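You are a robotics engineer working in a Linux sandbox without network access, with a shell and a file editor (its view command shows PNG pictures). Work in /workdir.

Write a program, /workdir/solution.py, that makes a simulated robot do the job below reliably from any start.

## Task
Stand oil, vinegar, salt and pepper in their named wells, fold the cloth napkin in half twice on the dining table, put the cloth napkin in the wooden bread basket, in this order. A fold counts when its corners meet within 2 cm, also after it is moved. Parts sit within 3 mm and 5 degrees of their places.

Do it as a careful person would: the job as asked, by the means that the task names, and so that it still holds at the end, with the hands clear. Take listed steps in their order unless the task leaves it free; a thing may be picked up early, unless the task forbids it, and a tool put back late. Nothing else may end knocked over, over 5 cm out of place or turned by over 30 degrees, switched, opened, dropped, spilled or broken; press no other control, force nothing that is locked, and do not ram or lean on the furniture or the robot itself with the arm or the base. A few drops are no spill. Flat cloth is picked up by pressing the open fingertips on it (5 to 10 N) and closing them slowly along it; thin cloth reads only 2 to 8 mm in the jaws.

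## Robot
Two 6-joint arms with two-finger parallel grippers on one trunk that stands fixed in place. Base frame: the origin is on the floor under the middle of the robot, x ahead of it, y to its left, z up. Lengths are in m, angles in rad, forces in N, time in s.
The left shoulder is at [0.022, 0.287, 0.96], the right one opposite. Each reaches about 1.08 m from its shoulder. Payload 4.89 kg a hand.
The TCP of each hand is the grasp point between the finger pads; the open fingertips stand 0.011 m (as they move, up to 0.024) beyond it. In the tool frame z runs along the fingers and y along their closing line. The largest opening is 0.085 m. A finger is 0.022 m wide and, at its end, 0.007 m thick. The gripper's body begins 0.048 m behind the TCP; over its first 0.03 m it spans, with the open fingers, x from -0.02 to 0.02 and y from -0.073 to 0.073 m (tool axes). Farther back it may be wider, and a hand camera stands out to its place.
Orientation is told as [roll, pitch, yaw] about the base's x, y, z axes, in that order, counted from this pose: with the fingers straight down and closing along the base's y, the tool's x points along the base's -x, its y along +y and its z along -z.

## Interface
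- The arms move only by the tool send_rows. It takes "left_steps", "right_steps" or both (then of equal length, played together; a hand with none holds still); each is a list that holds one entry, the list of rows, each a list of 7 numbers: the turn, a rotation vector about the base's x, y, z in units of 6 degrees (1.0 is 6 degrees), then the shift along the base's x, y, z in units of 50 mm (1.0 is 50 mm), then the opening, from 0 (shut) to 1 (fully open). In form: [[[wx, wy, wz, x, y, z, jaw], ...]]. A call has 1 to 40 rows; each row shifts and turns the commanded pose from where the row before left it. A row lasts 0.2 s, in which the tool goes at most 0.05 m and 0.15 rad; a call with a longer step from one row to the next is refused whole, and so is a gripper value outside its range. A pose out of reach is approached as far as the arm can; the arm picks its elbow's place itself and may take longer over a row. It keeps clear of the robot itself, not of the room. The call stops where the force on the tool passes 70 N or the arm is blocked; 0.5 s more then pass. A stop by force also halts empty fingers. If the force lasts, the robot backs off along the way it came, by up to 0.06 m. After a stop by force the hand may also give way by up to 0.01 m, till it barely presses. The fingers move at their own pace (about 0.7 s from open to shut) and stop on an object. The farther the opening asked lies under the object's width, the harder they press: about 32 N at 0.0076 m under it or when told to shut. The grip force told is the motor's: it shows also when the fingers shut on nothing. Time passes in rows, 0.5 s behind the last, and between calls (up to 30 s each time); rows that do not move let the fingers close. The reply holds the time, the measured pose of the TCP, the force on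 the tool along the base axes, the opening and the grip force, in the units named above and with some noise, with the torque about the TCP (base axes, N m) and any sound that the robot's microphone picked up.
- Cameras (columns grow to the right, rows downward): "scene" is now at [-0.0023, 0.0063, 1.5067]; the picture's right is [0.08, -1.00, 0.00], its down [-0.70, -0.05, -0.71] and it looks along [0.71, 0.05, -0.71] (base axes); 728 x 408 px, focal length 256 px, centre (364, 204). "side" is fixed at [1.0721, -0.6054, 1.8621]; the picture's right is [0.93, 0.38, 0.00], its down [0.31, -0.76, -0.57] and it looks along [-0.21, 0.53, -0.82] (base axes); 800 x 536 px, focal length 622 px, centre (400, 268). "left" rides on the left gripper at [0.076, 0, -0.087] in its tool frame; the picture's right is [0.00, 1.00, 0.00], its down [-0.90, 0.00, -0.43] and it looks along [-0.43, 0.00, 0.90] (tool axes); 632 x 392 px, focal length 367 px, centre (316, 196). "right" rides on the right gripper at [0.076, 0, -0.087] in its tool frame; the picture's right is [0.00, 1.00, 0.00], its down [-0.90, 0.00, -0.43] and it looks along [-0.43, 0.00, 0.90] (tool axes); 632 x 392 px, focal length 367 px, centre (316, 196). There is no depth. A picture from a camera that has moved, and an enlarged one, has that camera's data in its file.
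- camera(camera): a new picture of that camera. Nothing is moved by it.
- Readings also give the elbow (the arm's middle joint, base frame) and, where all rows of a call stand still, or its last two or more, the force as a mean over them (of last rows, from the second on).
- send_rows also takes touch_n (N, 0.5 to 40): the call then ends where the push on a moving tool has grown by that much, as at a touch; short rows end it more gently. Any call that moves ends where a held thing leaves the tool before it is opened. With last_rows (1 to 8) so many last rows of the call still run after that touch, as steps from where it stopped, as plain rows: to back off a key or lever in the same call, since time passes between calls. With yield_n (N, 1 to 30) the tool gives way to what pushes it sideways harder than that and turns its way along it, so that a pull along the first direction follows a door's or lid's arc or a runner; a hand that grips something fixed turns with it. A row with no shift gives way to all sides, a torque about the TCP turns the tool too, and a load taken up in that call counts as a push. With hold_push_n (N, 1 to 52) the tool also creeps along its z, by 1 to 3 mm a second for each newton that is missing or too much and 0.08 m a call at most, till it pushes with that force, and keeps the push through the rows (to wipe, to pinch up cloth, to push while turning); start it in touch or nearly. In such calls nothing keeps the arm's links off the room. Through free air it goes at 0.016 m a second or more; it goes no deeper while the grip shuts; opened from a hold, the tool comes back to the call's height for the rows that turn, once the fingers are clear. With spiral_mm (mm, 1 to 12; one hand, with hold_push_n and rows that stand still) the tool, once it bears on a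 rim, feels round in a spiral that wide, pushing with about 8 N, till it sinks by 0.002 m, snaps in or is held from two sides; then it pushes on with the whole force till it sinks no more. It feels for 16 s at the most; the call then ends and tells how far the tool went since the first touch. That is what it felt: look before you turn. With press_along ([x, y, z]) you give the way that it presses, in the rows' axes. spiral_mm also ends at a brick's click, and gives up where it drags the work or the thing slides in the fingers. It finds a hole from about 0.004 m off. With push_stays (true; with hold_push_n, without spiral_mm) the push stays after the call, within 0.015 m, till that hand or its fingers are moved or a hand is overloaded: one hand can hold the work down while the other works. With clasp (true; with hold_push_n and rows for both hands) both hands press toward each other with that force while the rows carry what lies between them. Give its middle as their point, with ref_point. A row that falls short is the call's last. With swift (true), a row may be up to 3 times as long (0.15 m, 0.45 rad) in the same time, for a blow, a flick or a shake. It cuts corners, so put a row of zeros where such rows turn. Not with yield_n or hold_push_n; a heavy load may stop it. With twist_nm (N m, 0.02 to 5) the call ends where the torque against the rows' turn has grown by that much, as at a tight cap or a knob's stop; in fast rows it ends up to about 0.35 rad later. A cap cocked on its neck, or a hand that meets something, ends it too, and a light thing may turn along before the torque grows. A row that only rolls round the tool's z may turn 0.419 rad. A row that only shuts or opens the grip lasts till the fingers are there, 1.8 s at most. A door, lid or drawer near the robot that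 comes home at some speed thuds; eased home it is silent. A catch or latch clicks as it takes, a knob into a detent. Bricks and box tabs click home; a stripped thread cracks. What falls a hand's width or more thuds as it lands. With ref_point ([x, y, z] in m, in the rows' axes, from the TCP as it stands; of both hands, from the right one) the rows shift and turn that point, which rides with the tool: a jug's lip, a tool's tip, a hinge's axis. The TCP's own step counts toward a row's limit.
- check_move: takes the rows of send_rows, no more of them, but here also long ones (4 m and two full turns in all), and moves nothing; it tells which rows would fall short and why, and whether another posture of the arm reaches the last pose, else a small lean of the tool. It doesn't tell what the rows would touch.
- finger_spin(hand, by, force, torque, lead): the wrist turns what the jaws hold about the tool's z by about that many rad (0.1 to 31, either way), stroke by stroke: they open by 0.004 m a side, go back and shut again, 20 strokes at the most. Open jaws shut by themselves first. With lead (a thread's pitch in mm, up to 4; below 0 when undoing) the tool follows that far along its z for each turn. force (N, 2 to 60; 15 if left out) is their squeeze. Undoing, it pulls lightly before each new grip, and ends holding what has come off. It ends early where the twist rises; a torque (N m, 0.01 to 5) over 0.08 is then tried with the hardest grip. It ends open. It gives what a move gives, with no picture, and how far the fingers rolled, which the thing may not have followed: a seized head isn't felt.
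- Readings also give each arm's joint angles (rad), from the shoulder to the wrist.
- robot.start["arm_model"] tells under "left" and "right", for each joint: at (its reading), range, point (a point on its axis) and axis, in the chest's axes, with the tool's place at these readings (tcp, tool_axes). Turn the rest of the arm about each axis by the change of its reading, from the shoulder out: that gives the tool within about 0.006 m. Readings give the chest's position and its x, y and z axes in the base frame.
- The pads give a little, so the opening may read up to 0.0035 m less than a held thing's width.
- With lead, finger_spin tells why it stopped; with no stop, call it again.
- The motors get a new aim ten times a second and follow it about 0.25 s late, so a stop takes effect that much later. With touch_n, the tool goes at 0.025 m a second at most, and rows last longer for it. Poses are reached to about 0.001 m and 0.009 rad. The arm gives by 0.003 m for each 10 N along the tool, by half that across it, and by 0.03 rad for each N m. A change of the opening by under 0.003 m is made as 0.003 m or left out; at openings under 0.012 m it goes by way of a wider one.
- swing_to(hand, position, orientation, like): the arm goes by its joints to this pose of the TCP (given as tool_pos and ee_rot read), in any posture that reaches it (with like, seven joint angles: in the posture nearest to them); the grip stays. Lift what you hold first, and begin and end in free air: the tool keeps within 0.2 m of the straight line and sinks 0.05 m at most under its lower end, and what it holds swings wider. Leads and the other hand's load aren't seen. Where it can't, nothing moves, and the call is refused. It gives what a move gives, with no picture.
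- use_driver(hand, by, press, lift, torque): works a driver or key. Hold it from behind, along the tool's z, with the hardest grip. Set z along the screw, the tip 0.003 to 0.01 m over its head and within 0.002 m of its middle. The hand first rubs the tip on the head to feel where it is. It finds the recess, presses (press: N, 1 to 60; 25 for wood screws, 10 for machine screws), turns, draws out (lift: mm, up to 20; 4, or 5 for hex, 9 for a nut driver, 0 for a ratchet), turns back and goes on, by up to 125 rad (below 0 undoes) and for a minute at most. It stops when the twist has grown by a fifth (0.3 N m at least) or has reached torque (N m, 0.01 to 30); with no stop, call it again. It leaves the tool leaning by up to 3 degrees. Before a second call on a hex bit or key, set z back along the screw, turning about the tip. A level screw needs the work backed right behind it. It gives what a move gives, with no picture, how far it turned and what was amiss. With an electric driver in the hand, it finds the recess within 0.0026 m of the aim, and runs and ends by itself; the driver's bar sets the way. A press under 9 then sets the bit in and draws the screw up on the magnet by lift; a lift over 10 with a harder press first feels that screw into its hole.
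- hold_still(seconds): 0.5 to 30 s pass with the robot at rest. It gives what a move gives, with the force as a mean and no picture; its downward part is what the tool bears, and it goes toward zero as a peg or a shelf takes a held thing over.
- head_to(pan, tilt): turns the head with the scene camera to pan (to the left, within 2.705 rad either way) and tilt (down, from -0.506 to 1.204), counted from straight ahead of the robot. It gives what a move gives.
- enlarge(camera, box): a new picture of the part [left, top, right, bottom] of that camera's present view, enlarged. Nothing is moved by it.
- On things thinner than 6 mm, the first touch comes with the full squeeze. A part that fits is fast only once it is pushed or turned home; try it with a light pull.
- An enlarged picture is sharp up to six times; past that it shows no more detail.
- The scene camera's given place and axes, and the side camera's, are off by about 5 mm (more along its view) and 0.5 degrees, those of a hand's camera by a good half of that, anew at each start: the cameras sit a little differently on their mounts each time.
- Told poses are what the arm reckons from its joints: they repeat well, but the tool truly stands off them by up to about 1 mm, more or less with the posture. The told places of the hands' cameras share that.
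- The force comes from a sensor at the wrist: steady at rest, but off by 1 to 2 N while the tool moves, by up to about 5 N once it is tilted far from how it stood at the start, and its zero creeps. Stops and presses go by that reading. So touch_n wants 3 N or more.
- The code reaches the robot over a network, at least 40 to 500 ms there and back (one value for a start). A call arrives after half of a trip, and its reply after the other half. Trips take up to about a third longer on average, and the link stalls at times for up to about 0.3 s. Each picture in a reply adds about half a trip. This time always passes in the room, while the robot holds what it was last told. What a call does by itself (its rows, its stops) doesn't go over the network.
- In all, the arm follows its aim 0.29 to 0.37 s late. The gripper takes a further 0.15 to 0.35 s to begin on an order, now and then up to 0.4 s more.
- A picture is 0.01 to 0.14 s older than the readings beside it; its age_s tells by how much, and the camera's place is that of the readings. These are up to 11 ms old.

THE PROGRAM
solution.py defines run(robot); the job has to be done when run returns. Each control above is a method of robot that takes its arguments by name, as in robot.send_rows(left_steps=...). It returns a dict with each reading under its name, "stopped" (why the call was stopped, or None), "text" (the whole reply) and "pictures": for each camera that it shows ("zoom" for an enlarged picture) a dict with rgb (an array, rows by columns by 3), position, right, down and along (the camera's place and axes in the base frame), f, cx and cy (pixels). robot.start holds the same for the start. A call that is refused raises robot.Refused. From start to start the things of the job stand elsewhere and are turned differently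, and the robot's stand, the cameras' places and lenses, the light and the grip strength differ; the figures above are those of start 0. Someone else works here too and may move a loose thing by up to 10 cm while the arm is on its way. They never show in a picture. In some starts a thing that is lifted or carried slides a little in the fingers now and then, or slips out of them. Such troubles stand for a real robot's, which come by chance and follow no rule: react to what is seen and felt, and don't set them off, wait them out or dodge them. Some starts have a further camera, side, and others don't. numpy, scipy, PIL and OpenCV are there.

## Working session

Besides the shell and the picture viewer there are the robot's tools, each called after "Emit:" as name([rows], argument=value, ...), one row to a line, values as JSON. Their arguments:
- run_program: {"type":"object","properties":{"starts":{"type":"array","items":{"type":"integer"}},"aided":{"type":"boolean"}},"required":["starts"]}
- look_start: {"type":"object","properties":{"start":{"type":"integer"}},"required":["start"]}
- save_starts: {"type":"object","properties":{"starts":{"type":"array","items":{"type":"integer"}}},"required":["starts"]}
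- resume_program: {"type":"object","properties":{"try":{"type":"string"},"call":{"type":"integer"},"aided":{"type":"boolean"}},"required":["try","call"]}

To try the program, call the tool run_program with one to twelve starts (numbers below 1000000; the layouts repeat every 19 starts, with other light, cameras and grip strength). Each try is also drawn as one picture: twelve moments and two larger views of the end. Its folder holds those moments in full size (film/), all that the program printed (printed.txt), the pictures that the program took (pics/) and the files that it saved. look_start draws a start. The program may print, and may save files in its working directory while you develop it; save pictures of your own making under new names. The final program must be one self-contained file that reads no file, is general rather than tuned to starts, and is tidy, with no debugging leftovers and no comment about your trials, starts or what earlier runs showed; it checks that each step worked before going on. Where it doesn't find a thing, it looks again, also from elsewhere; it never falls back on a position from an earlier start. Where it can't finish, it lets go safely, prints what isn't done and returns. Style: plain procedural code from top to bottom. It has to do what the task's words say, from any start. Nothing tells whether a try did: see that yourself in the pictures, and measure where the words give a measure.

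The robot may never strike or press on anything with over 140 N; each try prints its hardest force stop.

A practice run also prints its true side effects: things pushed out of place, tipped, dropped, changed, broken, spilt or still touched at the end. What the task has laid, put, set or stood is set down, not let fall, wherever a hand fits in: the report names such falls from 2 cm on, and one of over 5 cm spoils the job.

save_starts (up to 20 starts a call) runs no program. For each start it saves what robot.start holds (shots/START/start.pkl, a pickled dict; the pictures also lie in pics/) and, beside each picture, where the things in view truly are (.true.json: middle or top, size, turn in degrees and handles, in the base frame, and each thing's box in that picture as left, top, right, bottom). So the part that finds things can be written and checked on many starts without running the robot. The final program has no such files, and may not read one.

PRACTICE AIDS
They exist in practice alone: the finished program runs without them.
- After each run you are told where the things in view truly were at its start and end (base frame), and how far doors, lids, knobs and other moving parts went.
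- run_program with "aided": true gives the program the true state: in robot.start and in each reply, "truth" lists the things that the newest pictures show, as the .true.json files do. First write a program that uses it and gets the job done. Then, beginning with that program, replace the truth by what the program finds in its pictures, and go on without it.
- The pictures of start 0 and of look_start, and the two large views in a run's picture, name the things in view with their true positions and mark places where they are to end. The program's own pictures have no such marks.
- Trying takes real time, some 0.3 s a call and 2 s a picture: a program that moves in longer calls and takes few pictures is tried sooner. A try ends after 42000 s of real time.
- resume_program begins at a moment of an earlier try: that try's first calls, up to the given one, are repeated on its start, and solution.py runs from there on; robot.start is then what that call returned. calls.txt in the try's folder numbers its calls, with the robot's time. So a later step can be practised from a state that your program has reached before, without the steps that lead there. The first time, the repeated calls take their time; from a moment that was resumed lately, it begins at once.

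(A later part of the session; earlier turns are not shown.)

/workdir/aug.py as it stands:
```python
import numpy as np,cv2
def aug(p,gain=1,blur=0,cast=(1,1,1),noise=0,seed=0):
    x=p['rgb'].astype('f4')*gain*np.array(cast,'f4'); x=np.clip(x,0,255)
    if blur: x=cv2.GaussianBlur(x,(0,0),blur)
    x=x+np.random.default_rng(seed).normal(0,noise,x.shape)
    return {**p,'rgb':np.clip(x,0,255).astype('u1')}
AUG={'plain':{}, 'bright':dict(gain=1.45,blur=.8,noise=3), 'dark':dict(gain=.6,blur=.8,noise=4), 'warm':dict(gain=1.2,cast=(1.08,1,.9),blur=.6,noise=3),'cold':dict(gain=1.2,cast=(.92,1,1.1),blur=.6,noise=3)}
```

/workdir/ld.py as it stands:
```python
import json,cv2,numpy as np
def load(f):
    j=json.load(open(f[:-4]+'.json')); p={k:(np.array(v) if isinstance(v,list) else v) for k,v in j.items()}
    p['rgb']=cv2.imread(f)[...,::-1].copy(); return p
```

```bash
cd /workdir && sed -n 330,700p main.py
```

```text
    def beside(offset):
        return np.roll(light, tuple(-np.round(offset[:2] / pitch).astype(int)), (0, 1))

    steps = [beside(spoke * (WELL_RADIUS + 0.0025)) - beside(spoke * (WELL_RADIUS - 0.003)) for spoke in ring(24)]
    mouths = [well_centre(view, point) for point in peaks(points, np.sort(np.nan_to_num(steps), 0)[4], 0.12)]
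    return [mouth for mouth in mouths if mouth is not None]


def see_wells(views, around, half):
    """The empty wells in these views, by the name on the label beside each."""
    found = [(share, name, mouth) for view in views for mouth in see_mouths(view, around, half)
             for name, share in label_likeness(view, mouth).items() if share > 0.7]
    wells = {}
    for _, name, mouth in sorted(found, key=lambda entry: -entry[0]):
        if name not in wells and all(np.linalg.norm(mouth - other) > WELL_RADIUS for other in wells.values()):
            wells[name] = mouth
    return wells


def fit_cap(views, top):
    """The middle of a cap's top, from its outline (the lower rim on the camera's side, the upper beyond), or None."""
    for span in (0.005, 0.0025, 0.0015):
        outlines = []
        for view in views:
            near = ring(72) @ (eye(view)[0] - top) > 0
            edge, clear = radial_edges(view, top - UP * CAP_HEIGHT * near[:, None], CAP_RADIUS, span, rising=False)
            if clear.sum() < 24:
                return None
            outlines.append((view, project(view, edge[clear]), CAP_HEIGHT * near[clear, None]))

        def misses(middle):
            edge = np.concatenate([on_plane(view, pixels, middle[2] - drop) for view, pixels, drop in outlines])
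            return np.linalg.norm(edge[:, :2] - middle[:2], axis=1) - CAP_RADIUS

        fit = least_squares(misses, top, bounds=(top - 0.04, top + 0.04), x_scale=0.001, loss="cauchy",
                            f_scale=0.0003, gtol=None)
        top = fit.x
    return top if (abs(fit.fun) < 0.0007).sum() > 30 * len(views) else None


def shoulder_colours(view, tops, spread):
    """For each of the bottle tops, the colours along the side of its shoulder that faces the camera."""
    toward = bearing(eye(view)[0] - tops)[:, None]
    return colours(view, tops[:, None] + heading(toward + np.linspace(-spread, spread, 12)) * 0.0155 - UP * 0.019)


def bottle_likeness(view, name, tops):
    """For each of the points, how much it looks like the top of a white cap on the named bottle's shoulder."""
    cap, shoulder = colours(view, tops[:, None] + ring(8) * 0.007), shoulder_colours(view, tops, 1.7)
    contrast = np.nan_to_num(cap.min(-1)).min(1) - np.nan_to_num(shoulder.min(-1), nan=255).mean(1)
    return np.clip(contrast / 150, 0, None) * tinted(shoulder, name).mean(1)


def see_bottle(view, name, around, half):
    """The top of the named bottle, taken to be at the height of `around`, or None."""
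    points = grid(around, half, 0.0025)
    likeness = bottle_likeness(view, name, points.reshape(-1, 3)).reshape(points.shape[:2])
    for guess in peaks(points, likeness, 0.15):
        top = fit_cap([view], guess)
        if top is not None and abs(top[2] - around[2]) < 0.035 and bottle_likeness(view, name, top[None])[0] > 0.15:
            return on_plane(view, project(view, top), around[2])
    return None


def see_lying(view, name, around, half):
    """The middle of the named bottle lying on its side, and the bearing of its cap; or None."""
    end = BOTTLE_HEIGHT[name] / 2

    def best_match(centre, reach, pitch, yaws):
        found = []
        for yaw in yaws:
            points = grid(centre, reach + end, pitch, yaw)
            rgb = colours(view, points)
            tint, white = tinted(rgb, name), (abs(chroma(rgb)) < 0.22) & (rgb.min(-1) > 90)

            def share(image, first, last, width):
                window = (int(width / pitch) | 1, int((last - first) / pitch) | 1)
                mean = cv2.blur(image.astype(np.float32), window, borderType=cv2.BORDER_CONSTANT)
                return np.roll(mean, -round((first + last) / 2 / pitch), 0)

            score = (share(tint, -end, 0.02 - end, 0.04) * share(tint, end - 0.032, end - 0.016, 0.034)
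                     * share(tint | white, -end, end - 0.025, 0.04) * share(white, end - 0.01, end, 0.022))
            found.append((score.max(), points.reshape(-1, 3)[score.argmax()], yaw))
        return max(found, key=lambda entry: entry[0])

    _, middle, yaw = best_match(around, half, 0.002, np.radians(np.arange(-180, 180, 12)))
    score, middle, yaw = best_match(middle, 0.008, 0.001, yaw + np.radians(np.arange(-12, 13, 2)))
    print(round(score,2), end=' ')
    return (middle, yaw) if score > 0.0 else None


def crossing(views, points):
    """Where the lines of sight to these points, one in each view, come closest."""
    rays = [unit(point - eye(view)[0]) for view, point in zip(views, points)]
    across = [np.eye(3) - np.outer(ray, ray) for ray in rays]
    return np.linalg.solve(sum(across), sum(matrix @ point for matrix, point in zip(across, points)))


# ---------------------------------------------------------------- seeing the napkin and the basket

def blueness(rgb):
    return (rgb[..., 2] - rgb[..., 0]) / (rgb[..., 2] + rgb[..., 0] + 20)


def cloth_outline(view, around, half):
    """The outline of the largest compact blue patch, and whether all of it is in sight; None if there is none."""
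    points = grid(around, half, 0.001)
    blue = blueness(cv2.GaussianBlur(colours(view, points), (0, 0), 1))
    mask = cv2.morphologyEx((blue > CLOTH_BLUENESS).astype(np.uint8), cv2.MORPH_OPEN, np.ones((3, 3), np.uint8))
    patches = [patch for patch in cv2.findContours(mask, cv2.RETR_EXTERNAL, cv2.CHAIN_APPROX_NONE)[0]
               if cv2.contourArea(patch) > max(6000, 0.7 * np.prod(cv2.minAreaRect(patch)[1]))]
    if not patches:
        return None, False
    columns, rows = max(patches, key=cv2.contourArea)[:, 0].T
    hidden = cv2.dilate(np.isnan(blue).astype(np.uint8), np.ones((7, 7), np.uint8), borderValue=1)
    return points[rows, columns], not hidden[rows, columns].any()


def rectangle(outline):
    """The corners of the rectangle round an outline: near right, far right, far left, near left."""
    box = cv2.boxPoints(cv2.minAreaRect((outline[:, :2] * 1000).astype(np.float32))) / 1000
    box = np.c_[box, np.full(4, outline[0, 2])]
    return box[np.argsort(bearing(box - box.mean(0)))]


def tips(outline):
    """The points of an outline that reach farthest toward the corners of the rectangle round it."""
    box = rectangle(outline)
    return outline[np.argmax(outline @ (box - box.mean(0)).T, 0)]


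def cloth_corner(view, guess, outward):
    """The cloth's corner near the guess that points in the given direction, or None."""
    points = grid(guess, 0.035, 0.0005)
    blue = blueness(cv2.GaussianBlur(colours(view, points), (0, 0), 1))
    patches = cv2.findContours((blue > CLOTH_BLUENESS).astype(np.uint8), cv2.RETR_EXTERNAL, cv2.CHAIN_APPROX_NONE)[0]
    if not patches:
        return None
    columns, rows = max(patches, key=cv2.contourArea)[:, 0].T
    outline = points[rows, columns]
    tip = outline[np.argmax(outline @ outward)]
    if abs(tip - guess).max() > 0.02 or np.isnan(colours(view, (tip + ring(12) * 0.008)[None])).any():
        return None
    edge = outline[abs(np.linalg.norm(outline - tip, axis=1) - 0.009) < 0.005] - tip
    normals = heading(bearing(outward) + np.array([np.pi / 4, -np.pi / 4]))
    offsets = edge @ normals.T
    sides = [offsets[offsets.argmax(1) == index, index] for index in (0, 1)]
    return tip + np.array([side.mean() for side in sides]) @ normals if min(map(len, sides)) > 8 else None


def see_basket(view, around, half):
    """The middle of the basket's floor and its yaw, from the square of its straw-coloured rim, or None."""
    def best_square(centre, reach, pitch, yaws):
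        found = []
        for yaw in yaws:
            points = grid(centre, reach + BASKET_HALF + 0.01, pitch, yaw)
            rgb = colours(view, points)
            straw = np.clip(rgb[..., 1] - 0.7 * rgb[..., 2], 0, 130)
            inner, outer = round((BASKET_HALF - 0.003) / pitch), round((BASKET_HALF + 0.004) / pitch)
            sides = []
            for axis in (0, 1):
                window = (int(0.17 / pitch) | 1, 1)[::1 - 2 * axis]
                for sign in (-1, 1):
                    step = np.roll(straw, sign * inner, axis) - np.roll(straw, sign * outer, axis)
                    sides.append(cv2.blur(np.clip(np.nan_to_num(step), -40, 40), window))
            score = np.sort(sides, 0)[:3].mean(0)[outer:-outer, outer:-outer]
            found.append((score.max(), points[outer:-outer, outer:-outer].reshape(-1, 3)[score.argmax()], yaw))
        return max(found, key=lambda entry: entry[0])

    rim = at_height(around, state["table"] + BASKET_HEIGHT - 0.003)
    _, rim, yaw = best_square(rim, half, 0.002, np.radians(np.arange(-45, 45, 3)))
    score, rim, yaw = best_square(rim, 0.006, 0.001, yaw + np.radians(np.arange(-3, 3.1, 0.5)))
    return (at_height(rim, state["table"] + BASKET_FLOOR), yaw) if score > 18 else None


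# ---------------------------------------------------------------- finding things

def find_table():
    """Measure the table's height, and the left camera's mount, on the corners of the flat napkin."""
    for view, spot in searching("left", state["table"]):
        outline, _ = cloth_outline(view, spot, 0.45)
        if outline is None:
            continue
        box = rectangle(outline)
        middle = box.mean(0)
        views = [look_at("left", middle, 0.54, 0.0, 0.25), look_at("left", (box[2] + box[3]) / 2, 0.36, -1.3, 0.2)]
        views += [look_at("left", box[3], 0.24, yaw, lean) for yaw, lean in ((-1.2, 0.0), (0.0, 0.45), (1.0, 0.0))]
        corners = calibrate("left", [view] + views, box, lambda view, mark: cloth_corner(view, mark, mark - middle))
        if corners is not None:
            state["table"] = corners[0, 2] - 0.001
            return corners
    raise Stuck("the napkin was not found")


def find_stand():
    """The four wells by name; the right camera's mount is measured on them."""
    for view, spot in searching("right", state["table"] + BOARD_HEIGHT + STAND_HEIGHT):
        mouths = see_mouths(view, spot, 0.3)
        if len(mouths) < 2:
            continue
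        middle = np.median(mouths, 0)
        views = [look_at("right", middle + [0, aside, 0], 0.25, yaw, lean)
                 for aside, yaw, lean in ((0, -1.2, 0), (-0.05, 0, 0.4), (0.05, 0, 0), (0, 1.2, 0))]
        wells = see_wells(views, middle, 0.12)
        if len(wells) == len(BOTTLE_HEIGHT):
            mouths = calibrate("right", [view] + views, list(wells.values()), well_centre)
            if mouths is not None:
                return dict(zip(wells, mouths))
    raise Stuck("the stand's four wells were not found")


def find_well(name, last):
    """The named well, measured from straight above; it is sought afresh if it is not where it was last seen."""
    for view, spot in chain([(None, last)], searching("right", last[2])):
        rough = spot if view is None else see_wells([view], spot, 0.3).get(name)
        for yaw in (0.0, 0.8, -0.8) if rough is not None else ():
            above = look_at("right", rough, 0.24, yaw)
            unmoved = [mouth for mouth in see_mouths(above, last, 0.04) if np.linalg.norm(mouth - last) < 0.003]
            well = unmoved[0] if unmoved else see_wells([above], rough, 0.06).get(name)
            if well is not None and np.linalg.norm(well - rough) < 0.02:
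                return well
    raise Stuck(f"the {name} well was not found")


def find_bottles(names, tops, board):
    """Bring the tops of the named bottles up to date, looking first where they were last seen."""
    views = searching("right", board)
    if all(name in tops for name in names):
        spot = np.mean([tops[name] for name in names], 0)
        views = chain([(look_at("right", spot, 0.3, 0.0, 0.15), spot)], views)
    for view, spot in views:
        heights = {name: tops[name][2] if name in tops else board + BOTTLE_HEIGHT[name] for name in names}
        seen = {name: see_bottle(view, name, at_height(spot, z), 0.22) for name, z in heights.items()}
        tops.update({name: top for name, top in seen.items() if top is not None})
        names = [name for name, top in seen.items() if top is None]
        if not names:
            return
    raise Stuck(f"the {names[0]} was not found standing")


def find_cloth(last, size):
    """The outline of the whole napkin, about `size` across, looking first where it should be."""
    for view, spot in chain([(None, last)], searching("left", last[2])):
        outline = spot[None] if view is None else cloth_outline(view, spot, 0.45)[0]
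        for extra in (0.0, 0.03, 0.1) if outline is not None else ():
            spot = (outline.min(0) + outline.max(0)) / 2
            view = look_at("left", spot, 0.18 + 1.2 * size + extra, 0.0, 0.25 if size > 0.2 else 0.0)
            outline, whole = cloth_outline(view, spot, 0.28)
            if whole:
                return outline, view
            if outline is None:
                break
    raise Stuck("the napkin was not found")


def find_basket(last=None):
    """The middle of the basket's floor and its yaw, looking first where it was last seen."""
    views = searching("left", state["table"])
    for view, spot in views if last is None else chain([(None, last)], views):
        rough = (spot,) if view is None else see_basket(view, spot, 0.28)
        if rough is not None:
            basket = see_basket(look_at("left", rough[0], 0.5, 0.0, 0.05), rough[0], 0.11)
            if basket is not None:
                return basket
    raise Stuck("the basket was not found")


# ---------------------------------------------------------------- standing the bottles in their wells

def hand_shape(opening):
    """Points on the fingers, the gripper's body and the camera, from the TCP in the hand's axes."""
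    fingers = [(ahead * half, side * (opening / 2 + out), up) for ahead in (-1, 0, 1) for side in (-1, 1)
               for half, out, up in ((0.011, 0.008, -0.022), (0.013, 0.018, 0.01), (0.02, 0.032, 0.04))]
    body = [(ahead, left, 0.046) for ahead in (-0.02, 0.02) for left in (-0.045, -0.03, 0.03, 0.045)]
    camera = [(ahead, left, 0.055) for ahead in (-0.04, -0.06, -0.08, -0.1) for left in (-0.025, 0, 0.025)]
    return np.array(fingers + body + camera)


def clearance(places, shape, tops):
    """The least distance of a shape from the bottles with these tops, for each row of places."""
    points = places[..., None, None, :] + shape[:, None]
    depth = tops[:, 2] - points[..., 2]
    aside = np.linalg.norm(points[..., :2] - tops[:, :2], axis=-1)
    aside -= np.interp(depth, [CAP_HEIGHT, 0.027], [CAP_RADIUS, BOTTLE_RADIUS])
    return np.maximum(aside, -depth).min((-3, -2, -1))


def safety(gap):
    """What a gap is worth: a narrow one counts heavily, and a wide one no more than a sufficient one."""
    return np.interp(gap, [-0.05, 0.0, 0.007, 0.012], [-1.0, -0.04, 0.007, 0.012])


def plan_carry(foot, grip, well, others, turns):
    """The best of the (yaw, lean) turns for the hand, and its way to above the well: low, round the other bottles."""
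    start, goal = (at_height(place, max(foot[2], well[2]) + grip + 0.01) for place in (foot, well))
    aside = np.cross(UP, unit(goal - start + 1e-6))
    ways = [[start, start + (goal - start) * first + aside * out, start + (goal - start) * second + aside * out, goal]
            for out in np.arange(-0.09, 0.091, 0.01) for first in (0, 0.15, 0.3) for second in (0.55, 0.75, 1)]
    over = others[:, 2].max() + grip + 0.015
    ways = np.array(ways + [[start, at_height(start, over), at_height(goal, over), goal]])
    effort = 0.02 * np.linalg.norm(np.diff(ways, axis=1), axis=2).sum(1) + 0.04 * np.ptp(ways[..., 2], axis=1)
    places = np.concatenate(np.linspace(ways[:, :-1], ways[:, 1:], 14), 1)
    ends = np.array([[foot + UP * grip], [well + UP * (grip - WELL_DEPTH)]])
    plans = []
    for yaw, lean in turns:
        rotation = facing(yaw, lean)
        room = clearance(ends, rotation.apply(hand_shape(BOTTLE_OPENING)), others).min()
        reached = spare_reach("right", ways + UP * 0.02, rotation).min(1) > 0
        if room > 0 and reached.any():
            loaded = np.r_[rotation.apply(hand_shape(2 * BOTTLE_RADIUS)), ring(16) * BOTTLE_RADIUS - UP * grip]
            merit = np.where(reached, safety(clearance(places, loaded, others)) + safety(room) - effort, -np.inf)
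            plans.append((merit.max() - 0.002 * abs(yaw) - 0.06 * lean, yaw, lean, ways[merit.argmax()]))
    return max(plans, key=lambda plan: plan[0])[1:] if plans else None


def measure_bottle(name, top, yaw, lean, tallest):
    """The bottle's top from two sides, ending above it with the hand turned for the grip; None if it is gone."""
    views, seen = [], []
    for rotation in (facing(yaw - np.copysign(1.3, yaw), lean), facing(yaw, lean)):
        place = at_height(top, max(top[2] + 0.04, tallest + 0.035))
        travel({"right": (within_reach("right", place, rotation), rotation, BOTTLE_OPENING)})
        views.append(look("right"))
        seen.append(see_bottle(views[-1], name, top, 0.04))
        if seen[-1] is None:
            return None
    if np.linalg.norm(seen[0] - seen[1]) > 0.025:
        return None
    return fit_cap(views, crossing(views, seen))


def holds_bottle():
    return abs(reading("right", "grip_width") - 2 * BOTTLE_RADIUS) < 0.004


def put_hand(place, rotation, step):
    """Move the right hand and take out what it misses by."""
    for _ in range(3):
        if slide({"right": (place, rotation, None)}, step) or np.linalg.norm(tcp("right") - place) < 0.0004:
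            return


def still_there(view, name, top):
    """Whether the named bottle's shoulder, and its cap as long as that is in sight, are where they were measured."""
    if np.isnan(colours(view, (top + ring(8) * 0.007)[None])).any():
        return tinted(shoulder_colours(view, top[None], 0.9), name).mean() > 0.4
    return bottle_likeness(view, name, top[None])[0] > 0.1


def grip_bottle(name, top, grip, rotation):
    """Go down round the bottle, watching it, and shut on it. Returns its foot from the TCP, in the hand's axes, or None."""
    foot = top - UP * BOTTLE_HEIGHT[name]
    for place in np.linspace(top + UP * 0.03, foot + UP * grip, 6):
        if slide({"right": (within_reach("right", place, rotation), rotation, BOTTLE_OPENING)}, 0.005, touch_n=6):
            return None
        if not still_there(look("right"), name, top):
            return None
    set_opening("right", 0.0)
    return turn("right").inv().apply(foot - tcp("right")) * [1, 0, 1] if holds_bottle() else None


def lower_bottle(z, rotation):
    """Lower the held bottle until it bears on something or the TCP is at this height."""
    slide({"right": (at_height(tcp("right"), z), rotation, None)}, 0.004, touch_n=4)


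def let_go_of_bottle():
    set_opening("right", BOTTLE_OPENING - 0.006)
    rise("right")


def seat_bottle(well, foot_in_hand, rotation):
```

```bash
cd /workdir && sed -n 700,1060p main.py
```

```text
def seat_bottle(well, foot_in_hand, rotation):
    """Lower the bottle into the well; where it meets the rim, lift it and try a little to the side."""
    above = well - rotation.apply(foot_in_hand)
    height = tcp("right")[2]
    for nudge in [np.zeros(3), *ring(6) * 0.0012, *ring(8) * 0.0022]:
        put_hand(at_height(above + nudge, height), rotation, 0.02)
        if not holds_bottle():
            return False
        lower_bottle(above[2] - WELL_DEPTH - 0.004, rotation)
        if tcp("right")[2] < above[2] - 0.005:
            return True
        height = tcp("right")[2] + 0.004
        slide({"right": (at_height(tcp("right"), height), rotation, None)})
    return False


def carry_bottle(way, rotation):
    """Take the held bottle along the way, a leg at a time; False if it slips out."""
    for place in way:
        if holds_bottle() and np.linalg.norm(place - tcp("right")) > 0.003:
            slide({"right": (place, rotation, None)}, 0.02)
    return holds_bottle()


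def stands_at(view, name, seat):
    top = see_bottle(view, name, seat, 0.02)
    return top is not None and np.linalg.norm(top - seat) < 0.005


def not_in_their_wells(seats):
    """Those of the named bottles whose tops are not seen where they are when seated."""
    for yaw in (0.0, 0.8, -0.8):
        if seats:
            view = look_at("right", np.mean(list(seats.values()), 0), 0.15 + 0.02 * len(seats), yaw, 0.2)
            seats = {name: seat for name, seat in seats.items() if not stands_at(view, name, seat)}
    return list(seats)


def stand_bottle(name, well, tops):
    """One try at putting the named bottle in its well; True once it is seen standing there."""
    height = BOTTLE_HEIGHT[name]
    grip = min(height - 0.026, 0.066)
    others = np.array([top for other, top in tops.items() if other != name])
    turns = [(yaw, lean) for lean in (0.0, 0.15, 0.3) for yaw in np.radians(np.arange(-90, 91, 15))]
    plan = plan_carry(tops[name] - UP * height, grip, well, others, turns)
    top = plan and measure_bottle(name, tops[name], *plan[:2], others[:, 2].max())
    if top is None:
        return False
    tops[name] = top
    plan = plan_carry(top - UP * height, grip, well, others, [plan[:2]])
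    if plan is None:
        return False
    rotation, way = facing(*plan[:2]), plan[2]
    foot_in_hand = grip_bottle(name, top, grip, rotation)
    seated = (foot_in_hand is not None and carry_bottle(way[:-1], rotation)
              and seat_bottle(well, foot_in_hand, rotation))
    if not seated and carry_bottle(way[::-1], rotation):
        lower_bottle(top[2] - height + grip - 0.004, rotation)
    let_go_of_bottle()
    if seated:
        tops[name] = well + UP * (height - WELL_DEPTH)
    return seated and not not_in_their_wells({name: tops[name]})


def stand_bottles():
    """Put each bottle in its well. Returns where their tops then are."""
    wells, tops = find_stand(), {}
    board = wells["oil"][2] - STAND_HEIGHT
    for name in BOTTLE_HEIGHT:
        for _ in range(8):
            well = find_well(name, wells[name])
            shifted = np.linalg.norm(well - wells[name]) > 0.004
            wells[name] = well
            find_bottles([other for other in BOTTLE_HEIGHT if shifted or other not in state["done"]], tops, board)
            if stand_bottle(name, well, tops):
                state["done"].append(name)
                break
        else:
            raise Stuck(f"the {name} did not go into its well")
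    park("right")
    return tops


# ---------------------------------------------------------------- handling cloth

def holds_cloth(*hands):
    return all(0.0008 < reading(hand, "grip_width") < 0.012 for hand in hands)


def pinch(spots, opening):
    """Press each hand's open fingertips on its (spot, turn) and shut them along the cloth; True if all hold it."""
    for height, step in ((0.05, 0.04), (0.0035, 0.02)):
        slide({hand: (at_height(spot, state["table"] + FINGERTIP + height), rotation, opening)
               for hand, (spot, rotation) in spots.items()}, step)
    follow({hand: [(tcp(hand), turn(hand), opening * part) for part in (1, 1, 1, 1, 1, 0.75, 0.5, 0.25, 0)]
            for hand in spots}, hold_push_n=7)
    return holds_cloth(*spots)


def regrip(hand, higher):
    """Open a little and take the raised ridge again, higher up; True if its layers are then pressed tight."""
    rows = [(0, 0.014)] + [(higher, 0.014)] * 3 + [(higher, 0)] * 2
    follow({hand: [(tcp(hand) + UP * up, turn(hand), width) for up, width in rows]})
    return reading(hand, "grip_width") < 0.0032


def hoist(spots, height, step):
    """Lift the pinched cloth until the fingertips are this far over the table; True if it is still held."""
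    slide({hand: (at_height(tcp(hand), state["table"] + FINGERTIP + height), rotation, 0.0)
           for hand, (_, rotation) in spots.items()}, step)
    return holds_cloth(*spots)


def lay_down(ends, direction, profile, sweep):
    """Lay hanging cloth down along the direction, up to each hand's (end, turn), and let go of it.

    The profile's rows are the fingertips' distance before the end, their height over it and the hand's tilt.
    Opening, the fingers sweep on past the end, which flattens the crease."""
    profile = np.array(profile)[::-1]

    def pose(hand, before):
        end, rotation = ends[hand]
        height, tilt = (np.interp(before, profile[:, 0], profile[:, column]) for column in (1, 2))
        rotation = Rotation.from_rotvec(np.cross(UP, direction) * tilt) * rotation
        return end - direction * before + UP * height + rotation.apply(UP) * FINGERTIP, rotation, 0.0

    befores = [profile[-1, 0], *np.arange(0, profile[-1, 0], 0.012)[::-1]]
    if not slide({hand: pose(hand, befores[0]) for hand in ends}, 0.02, 0.08):
        follow({hand: [pose(hand, before) for before in befores] for hand in ends})
    slope = np.sin(profile[0, 2])
    rows = [(0.003 * k, 0.004 * k * slope, 0.0085 * k) for k in (1, 2, 3)]
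    rows += [(0.009 + sweep * k / 3, 0.012 * slope + 0.002 * k, 0.0255) for k in (1, 2, 3)]
    follow({hand: [(tcp(hand) + direction * on + UP * up, turn(hand), width) for on, up, width in rows]
            for hand in ends})
    rise(*ends)


def drop_pinch(*hands):
    """Give up a pinch: lower whatever is held onto the table, open and go up."""
    slide({hand: (at_height(tcp(hand), state["table"] + FINGERTIP + 0.015), turn(hand), None) for hand in hands}, 0.02)
    follow({hand: [(tcp(hand), turn(hand), 0.03)] for hand in hands})
    rise(*hands)


def extent(outline, ahead):
    """The middle of an outline and its size along `ahead` and across, from the middle parts of its four sides."""
    axes = np.array([ahead, np.cross(UP, ahead)])
    local = outline @ axes.T
    local -= (centre := (local.min(0) + local.max(0)) / 2)
    sides = np.array([[np.median(local[(abs(local[:, 1 - axis]) < 0.04) & (sign * local[:, axis] > 0), axis])
                       for sign in (-1, 1)] for axis in (0, 1)])
    return at_height((centre + sides.mean(1)) @ axes, outline[0, 2]), sides[:, 1] - sides[:, 0]


# ---------------------------------------------------------------- folding the napkin

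def basket_axes(yaw):
    return heading([yaw, yaw + np.pi / 2])


def touching_point(corners, basket):
    """Where the basket stands on the napkin's edge or right against it, or None."""
    middle, yaw = basket
    square = ring(180) / abs(ring(180)).max(1, keepdims=True) * BASKET_HALF
    rim = middle + square[:, :2] @ basket_axes(yaw)
    napkin = corners[:, :2].astype(np.float32)
    depth = np.array([cv2.pointPolygonTest(napkin, (float(x), float(y)), True) for x, y, _ in rim])
    return rim[depth.argmax()] if depth.max() > -0.005 else None


def push_basket_off(corners, basket, touch, most):
    """Hold the napkin down with the right hand, and push the basket off its edge from inside with the left."""
    middle, yaw = basket
    away = unit(corners[2] + corners[3] - corners[0] - corners[1])
    touch = touch + unit(middle - touch) * 0.012
    line = np.concatenate([start + np.arange(0, 0.3, 0.002)[:, None] * away for start in (middle, touch)])
    inside = abs((line - middle) @ basket_axes(yaw).T).max(1) < BASKET_HALF - BASKET_WALL - 0.022
    finger, hold = line[inside][-1], touch - away * 0.26
    holding, pushing = facing(bearing(-away)), facing(yaw)
    for height, step in ((0.14, 0.04), (0.03, 0.025)):
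        travel({"right": (within_reach("right", at_height(hold, state["table"] + height), holding), holding, 0.0),
                "left": (at_height(finger, state["table"] + height + 0.008), pushing, 0.0)}, step)
    follow({"right": [(tcp("right"), turn("right"), 0.0)] * 6}, hold_push_n=16, push_stays=True)
    start, unloaded = tcp("left"), np.array(reading("left", "force"))
    for stroke in np.arange(0.008, most + 0.013, 0.008):
        slide({"left": (start + away * stroke, pushing, None)}, 0.004)
        pull = np.linalg.norm(level(reading("left", "force") - unloaded))
        if pull > 25 or (stroke > 0.028 and pull < 2):
            break
    slide({"left": (tcp("left") - away * 0.008, pushing, None)})
    rise(*HANDS)
    park("right")


def clear_napkin(middle):
    """Find the flat napkin and make sure that the basket is off it. Returns its corners and the basket."""
    basket = find_basket()
    home = basket[0]
    for tries_left in (2, 1, 0):
        corners = tips(find_cloth(middle, 0.3)[0])
        touch, leeway = touching_point(corners, basket), 0.045 - np.linalg.norm(basket[0] - home)
        if touch is None or leeway < 0.015 or not tries_left:
            return corners, basket
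        push_basket_off(corners, basket, touch, leeway)
        basket = find_basket(basket[0])


def side_grips(corners):
    """For each hand, the spot on the first fold's line near its side of the napkin, and its turn there."""
    ahead = unit(corners[1] + corners[2] - corners[0] - corners[3])
    inset = np.cross(UP, ahead) * 0.03
    return ahead, {"right": (corners[:2].mean(0) + inset, facing(bearing(-inset))),
                   "left": (corners[2:].mean(0) - inset, facing(bearing(inset)))}


def corners_from_above(corners):
    """Bring both hands over the napkin's sides and measure the corners from there; None if one is not in place."""
    ahead, spots = side_grips(corners)
    travel({hand: (within_reach(hand, spot + UP * 0.21 - ahead * 0.02, rotation), rotation, FIRST["opening"])
            for hand, (spot, rotation) in spots.items()})
    views = [look("right")] * 2 + [look("left")] * 2
    seen = [cloth_corner(view, corner, corner - corners.mean(0)) for view, corner in zip(views, corners)]
    return None if any(corner is None for corner in seen) else np.array(seen)


FIRST = {"opening": 0.038, "tilt": 0.55, "sweep": 0.025}
SECOND = {"opening": 0.065, "tilt": 0.5, "sweep": 0.035, "shift": 0.0, "skew": 0.0, "regrip": 0.008}
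CARRY = {"opening": 0.044, "tilt": 0.25, "sweep": 0.012}


def first_fold(corners):
    """Pinch the napkin's middle line at both sides, lift until the halves hang together, and lay them down.

    Returns the middle of the folded strip and the napkin's width."""
    for _ in range(3):
        measured = corners_from_above(corners)
        if measured is not None:
            ahead, spots = side_grips(measured)
            width = np.linalg.norm(measured[1] + measured[2] - measured[0] - measured[3]) / 2
            hang = (width - FIRST["opening"]) / 2
            if pinch(spots, FIRST["opening"]):
                state["table"] = np.mean([tcp(hand)[2] for hand in HANDS]) - FINGERTIP
                if hoist(spots, hang + 0.02, 0.02):
                    ends = {hand: (at_height(spot - ahead * 0.12, state["table"]), rotation)
                            for hand, (spot, rotation) in spots.items()}
                    lay_down(ends, -ahead, [(0.18, hang + 0.022, 0.3), (0, 0.01, FIRST["tilt"])], FIRST["sweep"])
                    park("right")
                    return measured.mean(0) - ahead * 0.055, width
            drop_pinch(*HANDS)
        park("right")
        corners = tips(find_cloth(corners.mean(0), 0.3)[0])
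    raise Stuck("the napkin could not be picked up for the first fold")


def measure_strip(middle, width):
    """The middle of the once-folded napkin, on the line that brings its open corners together, and its yaw."""
    outline, view = find_cloth(at_height(middle, state["table"] + 0.002), width / 2)
    box = rectangle(outline)
    ahead, left = basket_axes(bearing(box[1] + box[2] - box[0] - box[3]))
    ends = [cloth_corner(view, box[1], ahead - left), cloth_corner(view, box[2], ahead + left)]
    ends = box[1:3] if any(end is None for end in ends) else np.array(ends)
    left = unit(ends[1] - ends[0])
    middle, size = extent(outline, np.cross(left, UP))
    if abs(size - [width / 2, width]).max() > 0.025:
        raise Stuck("the first fold did not come out even")
    return middle + left * ((ends.mean(0) - middle) @ left), bearing(left) - np.pi / 2


def second_fold(middle, width):
    """Pinch the strip's middle with the left hand, lift until the halves hang together, and lay them down.

    Returns the middle of the folded square and the direction of its closed side."""
    hang = (width + 0.01 - SECOND["opening"]) / 2 + SECOND["regrip"]
    for _ in range(3):
        middle, yaw = measure_strip(middle, width)
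        if "first fold" not in state["done"]:
            state["done"].append("first fold")
        left, rotation = heading(yaw + np.pi / 2), facing(yaw + SECOND["skew"])
        spots = {"left": (middle + left * SECOND["shift"], rotation)}
        if pinch(spots, SECOND["opening"]):
            any(regrip("left", higher) for higher in (SECOND["regrip"], 0.003, 0.0, 0.0))
        if holds_cloth("left") and hoist(spots, hang + 0.035, 0.02):
            profile = [(0.18, hang + 0.03, 0.15), (0.125, hang - 0.015, 0.25), (0, 0.012, SECOND["tilt"])]
            lay_down({"left": (at_height(middle + left * 0.04, state["table"]), rotation)}, left, profile, SECOND["sweep"])
            return middle - left * 0.01, left
        drop_pinch("left")
    raise Stuck("the napkin could not be picked up for the second fold")


# ---------------------------------------------------------------- putting the napkin in the basket

def measure_square(middle, spine, width):
    """The twice-folded napkin's outline, its middle, and how far it is from there to its closed side."""
    outline, _ = find_cloth(middle + UP * 0.002, width / 2)
    middle, size = extent(outline, spine)
    if abs(size - width / 2).max() > 0.025:
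        raise Stuck("the napkin does not lie folded to a quarter")
    return outline, middle - UP * 0.002, size[0] / 2


def stow_napkin(middle, spine, width, basket):
    """Pinch the folded napkin by its closed side, so that the layers hang together, and lay it in the basket."""
    middle = at_height(middle, state["table"])
    for _ in range(3):
        floor, yaw = basket = find_basket(basket[0])
        _, middle, half = measure_square(middle, spine, width)
        if "second fold" not in state["done"]:
            state["done"].append("second fold")
        spots = {"left": (middle + spine * (half - CARRY["opening"] / 2 + 0.004), facing(bearing(spine) - np.pi / 2))}
        if not (pinch(spots, CARRY["opening"]) and hoist(spots, 0.175, 0.025)):
            drop_pinch("left")
            continue
        spine = heading(yaw + np.pi / 2)
        profile = [(0.205, 0.17, 0), (0.195, 0.13, 0), (0.07, 0.058, 0), (0.035, 0.03, CARRY["tilt"] / 2), (0, 0.012, CARRY["tilt"])]
        lay_down({"left": (at_height(floor + spine * 0.04, state["table"] + BASKET_FLOOR), facing(yaw))}, spine, profile, CARRY["sweep"])
        outline, middle, _ = measure_square(floor, spine, width)
        floor, yaw = basket = find_basket(floor)
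        if abs((outline - floor) @ basket_axes(yaw).T).max() < BASKET_HALF:
            state["done"].append("napkin in the basket")
            return
    raise Stuck("the napkin did not end up inside the basket")


# ---------------------------------------------------------------- the job

def let_go_safely():
    """Set down whatever the hands hold, and take them out of the way."""
    for hand in HANDS:
        if state["opening"][hand] == 0 and reading(hand, "grip_width") > 0.0008:
            slide({hand: (at_height(tcp(hand), state["table"] + 0.04), turn(hand), None)}, 0.005, touch_n=4)
            set_opening(hand, reading(hand, "grip_width") + 0.015)
    park(*HANDS)


def run(robot):
    start = robot.start
    state.update(robot=robot, reply=start, table=USUAL_TABLE_HEIGHT, done=[], opening=dict.fromkeys(HANDS, WIDE),
                 mount={hand: np.zeros(6) for hand in HANDS},
                 shoulder={hand: np.add(start["chest position"], start["arm_model"][hand]["point"][0]) for hand in HANDS})
    try:
        park(*HANDS)
        corners = find_table()
        park("left")
        seats = stand_bottles()
        corners, basket = clear_napkin(corners.mean(0))
        middle, width = first_fold(corners)
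        middle, spine = second_fold(middle, width)
        stow_napkin(middle, spine, width, basket)
        park("left")
        for name in not_in_their_wells(seats):
            state["done"].remove(name)
    except (Stuck, robot.Refused) as trouble:
        print(f"Stopped: {trouble}.")
    try:
        let_go_safely()
    except (Stuck, robot.Refused) as trouble:
        print(f"The hands could not be cleared: {trouble}.")
    steps = [*BOTTLE_HEIGHT, "first fold", "second fold", "napkin in the basket"]
    missing = [step for step in steps if step not in state["done"]]
    print("Not done: " + ", ".join(missing) if missing else "All done.")
```

```bash
cd /workdir && cat shim.py exp.py t_l.py; ls
```

```text
# ======================= development shim (not part of the final program)
import builtins as _b, functools as _ft, time as _time, traceback as _tb, os as _os, re as _re
np.set_printoptions(precision=4, suppress=True, linewidth=220)
_T0 = _time.time()
_S = {"depth": 0, "truth": {}, "calls": 0}
def _log(*a):
    with open("log.txt", "a") as f: _b.print(*a, file=f)
def _short(v):
    if isinstance(v, dict): return "<view>" if "rgb" in v else "{" + ", ".join(f"{k}:{_short(x)}" for k, x in v.items()) + "}"
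    if isinstance(v, (list, tuple)): return "(" + ", ".join(_short(x) for x in v[:6]) + (",.." if len(v) > 6 else "") + ")"
    if isinstance(v, Rotation): return "R" + str(v.as_euler("ZYX").round(2))
    if isinstance(v, np.ndarray): return str(v.tolist() if v.dtype == bool else v.round(4).tolist()).replace(" ", "") if v.size <= 15 else f"<{v.shape}>"
    if isinstance(v, (float, np.floating)): return f"{v:.4f}"
    return str(v)
def _trace(name):
    f = globals()[name]
    @_ft.wraps(f)
    def g(*a, **k):
        _S["depth"] += 1
        try: r = f(*a, **k)
        finally: _S["depth"] -= 1
        _log(f"{state['reply']['t']:6.1f} #{_S['calls']} w{_time.time()-_T0:.0f} " + " " * _S["depth"] + name, a[0] if a and isinstance(a[0], str) else "", "->", _short(r))
        if name in _AFTER: _AFTER[name](a, r)
        return r
    globals()[name] = g
def _thing(n): return _S["truth"].get(n)
def _gaps(tag):
    o = _thing("cloth napkin")
    if not o or "own_corners" not in o: return
    c = np.array(o["own_corners"])[:, :2]; d = lambda i, j: np.round((c[i] - c[j]) * 1000).astype(int)
    _log("GAP", tag, "NR-FR", d(0, 1), "NL-FL", d(3, 2), "FL-FR", d(2, 1), "NL-NR", d(3, 0), "top", o["top_z"], "max", round(1000 * max(np.linalg.norm(a - b) for a in c for b in c)), "C", o["own_corners"])
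_N = {"oil": "oil cruet", "vinegar": "vinegar cruet", "salt": "salt cellar", "pepper": "pepper pot"}
def _bottle(a, r):
    o = _thing(_N[a[0]])
    if o: _log("   TRUE", a[0], {k: v for k, v in o.items() if k not in ("name", "box")})
def _widths(a, r): _log("   widths", *[(h, reading(h, "grip_width"), reading(h, "grasp_force"), float(round(tcp(h)[2], 4))) for h in a[0]])
_AFTER = {"measure_strip": lambda a, r: _gaps("1"), "measure_square": lambda a, r: _gaps("2" if "second fold" not in state["done"] else "3"),
          "measure_bottle": _bottle, "stand_bottle": _bottle, "pinch": _widths, "hoist": _widths,
          "regrip": lambda a, r: _widths([[a[0]]], r), "calibrate": lambda a, r: _log("   mount", state["mount"][a[0]])}
for _n in ("find_table find_stand calibrate find_well find_bottles find_cloth find_basket plan_carry measure_bottle grip_bottle "
           "lower_bottle seat_bottle carry_bottle not_in_their_wells stand_bottle pinch regrip hoist lay_down drop_pinch extent touching_point "
           "push_basket_off clear_napkin corners_from_above first_fold measure_strip second_fold measure_square stow_napkin see_basket").split():
    if _n in globals(): _trace(_n)
class _Robot:
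    def __init__(self, robot): self._r = robot; self.start = robot.start; self.Refused = robot.Refused
    def __getattr__(self, name):
        f = getattr(self._r, name)
        def g(**k):
            r = f(**k); _S["calls"] += 1
            t = r.get("truth")
            if t:
                for o in (t["things"] if isinstance(t, dict) else t):
                    if "centre" in o or "own_corners" in o: _S["truth"][o["name"]] = o
            if r.get("stopped"): _log(f"{r['t']:6.1f} #{_S['calls']}    stopped:", str(r["stopped"])[:110], [(h, r[h + "_tool_pos"], r[h + "_force"]) for h in HANDS if h + "_steps" in k])
            return r
        return g
_run = run
def print(*a): _log("PRINT", *a); _b.print(*a)
def _start(): return int(_re.search(r"start(\d+)", _os.getcwd()).group(1))
def run(robot):
    try:
        if "_setup" in globals(): _setup(_start())
        _run(_Robot(robot))
    except Exception:
        _log("EXC", _tb.format_exc())
    _log("END wall", round(_time.time() - _T0), "cpu", round(_time.process_time()))

def _still(view, name, top, _f=still_there):
    r = _f(view, name, top); o = _thing(_N[name])
    if not r: _log("    MOVED", name, tcp("right"), top, o and (o["centre"], o["tilt"]))
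    return r
still_there = _still
_AFTER["clear_napkin"] = lambda a, r: _log("CLEAR", _thing("cloth napkin"))
def _setup(n):
    SECOND.update(skew=(0.02, 0.04)[n % 2], shift=0.002)
    if n % 4 < 2: FIRST.update(opening=0.034, sweep=0.035, tilt=0.6)
    _log("PAR", dict(FIRST=FIRST, SECOND=SECOND, CARRY=CARRY))
import glob,time
from main import *
from ld import load
from aug import *
np.set_printoptions(precision=3,suppress=True,linewidth=200)
ims=[]
for d,n,true,k in (('018_start512','salt',(.893,-.29),6),('018_start515','salt',(.83,-.167),6),('012_start2','pepper',(.938,-.305),5)):
    for f in sorted(glob.glob(f'runs/{d}/pics/*right.png'))[-k:]:
        p=load(f); v=view_of(p,np.zeros(6),.085)
        print(f[9:],end=' '); t=time.time()
        r=see_lying(v,n,np.array([.87,-.24,.786]),.2)
        if r is None: print(); continue
        print(r[0][:2]-true,round(np.degrees(r[1])),'others:',end=' ')
        for o in BOTTLE_HEIGHT:
            if o!=n: see_lying(v,o,np.array([.87,-.24,.786]),.2)
        print('%.1fs'%(time.time()-t))
        P=grid(r[0],.06,.0005,r[1])[::-1,::-1]; rgb=colours(v,P); im=np.nan_to_num(rgb).astype('u1').copy()
        e=int(BOTTLE_HEIGHT[n]*1000); cv2.rectangle(im,(80,120-e),(160,120+e),(255,0,0),1)
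        m=np.dstack([tinted(rgb,n)*255]+[((abs(chroma(rgb))<.22)&(rgb.min(-1)>90))*160]*2).astype('u1')
        ims.append(np.vstack([im,m]))
ims+=[0*ims[0]]*(-len(ims)%8)
cv2.imwrite('my/a.png',np.vstack([np.hstack(ims[i:i+8]) for i in range(0,len(ims),8)])[...,::-1])
__pycache__
an.py
aug.py
chk.py
dev.py
exp.py
ld.py
main.py
mont.py
my
pics
res.sh
rs.py
runs
shim.py
shots
show.sh
solution.py
start0
t_177.py
t_b.py
t_ba.py
t_c.py
t_col.py
t_geo.py
t_l.py
t_lab.py
t_main.py
t_nap.py
t_plan.py
t_survey.py
t_v.py
t_w.py
t_wells.py
tops.py
vis.py
```

```bash
cd /workdir && cat rs.py && cat tops.py && sed -i 's/"shift": 0.0, "skew": 0.0/"shift": -0.0035, "skew": 0.03/' main.py && grep -n '^SECOND' main.py && grep -h "GAP" runs/018_start516/log.txt | cut -c1-250
```

```text
"""rs.py RUN... : one line per start"""
import sys,glob,re,numpy as np
def parse(d):
    L=open(d+'/log.txt').read().split('\n'); r={'start':int(d.split('start')[1]),'gap':{},'w':[], 'par':None,'yaw':{}}
    for i,l in enumerate(L):
        if l.startswith('PAR'): r['par']=eval(l[4:])
        if l.startswith('GAP'):
            r['gap'][l.split()[1]]=(np.array(eval(l.split(' C ')[1])),float(re.search(r'top (\S+)',l)[1]))
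        if l.startswith('   widths'): r['w'].append(L[i-1].split()[3][0]+'/'.join('%.1f'%(1000*float(x)) for x in re.findall(r"', (\S+),",l)))
        m=re.search(r'measure_strip .*\], (\S+)\)',l)
        if m: r['yaw']['1']=r['yaw']['2']=float(m[1])
        m=re.search(r'find_basket .*\], (\S+)\)',l)
        if m: r['yaw']['3']=float(m[1])
    r['tries']=sum(' stand_bottle ' in l for l in L); r['low']=sum('lower_bottle' in l for l in L); r['moved']=sum('MOVED' in l for l in L)
    r['slip']=sum('carry_bottle  -> False' in a and 'grip_bottle' in b+c and 'None' not in b+c for a,b,c in zip(L[2:],L[1:],L) if 'carry_bottle' not in b)
    r['push']=sum('push_basket_off' in l for l in L)
    r['end']=' '.join(l[6:] for l in L if l.startswith('PRINT'))[:70]+(' EXC' if any(l.startswith('EXC') for l in L) else '')
    r['wall']=[l.split()[2] for l in L if l.startswith('END')]
    return r
def uv(r,k):
    c,top=r['gap'][k]; y=r['yaw'][k]; q=c[:,:2]@np.array([[np.cos(y),-np.sin(y)],[np.sin(y),np.cos(y)]])*1000
    return q,top
if __name__=='__main__':
  for run in sys.argv[1:]:
    for d in sorted(glob.glob(f'runs/{run}_*'),key=lambda d:int(d.split('start')[1])):
        r=parse(d); s=f"{r['start']:4d} t{r['tries']}l{r['low']}m{r['moved']}s{r['slip']}p{r['push']}"
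        if '1' in r['gap']:
            q,top=uv(r,'1'); s+=' |1 %d,%d %d,%d ^%d'%(*(q[0]-q[1]).round(),*(q[3]-q[2]).round(),round(top*1000)-750)
        for k in '23':
            if k in r['gap']:
                q,top=uv(r,k); s+=' |%s '%k+' '.join('%d,%d'%tuple((q[i]-q[1]).round()) for i in (0,3,2))+' ^%d M%d'%(round(top*1000)-750,round(max(np.linalg.norm(a-b) for a in q for b in q)))
        print(s,'|',' '.join(r['w']),'|',r['end'].replace('All done.','OK'),*r['wall'])
"""tops.py RUN TAG: ortho pictures at the GAP moments -> my/a.png"""
import sys,glob,re,cv2,numpy as np
from main import *
from ld import load
import rs
ims=[]
for d in sorted(glob.glob(f'runs/{sys.argv[1]}_*'),key=lambda d:int(d.split('start')[1])):
    r=rs.parse(d); L=open(d+'/log.txt').read().split('\n')
    mount=np.array([float(x) for x in [l for l in L if l.startswith('   mount')][0].split('[')[1].strip(']').split()])
    fs=sorted(glob.glob(d+'/pics/*left.png'))
    for k in sys.argv[2]:
        if k not in r['gap']: continue
        c,top=r['gap'][k]; y=r['yaw'][k]; mid=c.mean(0)+(heading(y)*-.075+(heading(y+np.pi/2)*.075 if k!='1' else 0)); mid[2]=.757 if k=='3' else .753
        best=None
        for f in fs[5:]:
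            v=view_of(load(f),mount,.085)
            if v['position'][2]>1.15: continue
            o,w=cloth_outline(v,mid,.2)
            if w and np.linalg.norm(((o.min(0)+o.max(0))/2-mid)[:2])<.04 and (cv2.contourArea((o[:,:2]*1000).astype('f4'))<33000)==(k!='1'): best=v
        if best is None: continue
        h=.11 if k!='1' else .17; p=h/160
        im=np.nan_to_num(colours(best,grid(mid,h,p,y)[::-1,::-1])); im=np.clip(im*150/np.median(im[130:190,130:190,2]),0,255).astype('u1').copy()
        for q,col in zip(c,[(255,0,0),(0,255,0),(255,255,0),(255,0,255)]):
            cv2.circle(im,(int(160-(q-mid)@heading(y+np.pi/2)/p),int(160-(q-mid)@heading(y)/p)),2,col,-1)
        cv2.putText(im,f"{r['start']}:{k}",(3,14),0,.5,(255,255,0),1); ims.append(im)
n=int(sys.argv[3]) if len(sys.argv)>3 else 6
ims+=[0*ims[0]]*(-len(ims)%n)
cv2.imwrite('my/a.png',np.vstack([np.hstack(ims[i:i+n]) for i in range(0,len(ims),n)])[...,::-1])
926:SECOND = {"opening": 0.065, "tilt": 0.5, "sweep": 0.035, "shift": -0.0035, "skew": 0.03, "regrip": 0.008}
GAP 1 NR-FR [ 2 -5] NL-FL [ 1 -5] FL-FR [-33 302] NL-NR [-34 302] top 0.761 max 309 C [[0.847, -0.109, 0.751], [0.845, -0.104, 0.753], [0.812, 0.198, 0.752], [0.813, 0.193, 0.751]]
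GAP 2 NR-FR [ 3 -8] NL-FL [-5 -6] FL-FR [ 0 12] NL-NR [-8 14] top 0.772 max 20 C [[0.842, -0.048, 0.751], [0.839, -0.04, 0.755], [0.839, -0.028, 0.751], [0.834, -0.034, 0.751]]
GAP 3 NR-FR [  3 -15] NL-FL [-1  6] FL-FR [ -8 -14] NL-NR [-12   7] top 0.778 max 16 C [[0.911, 0.329, 0.755], [0.908, 0.344, 0.76], [0.9, 0.33, 0.755], [0.899, 0.336, 0.756]]
```

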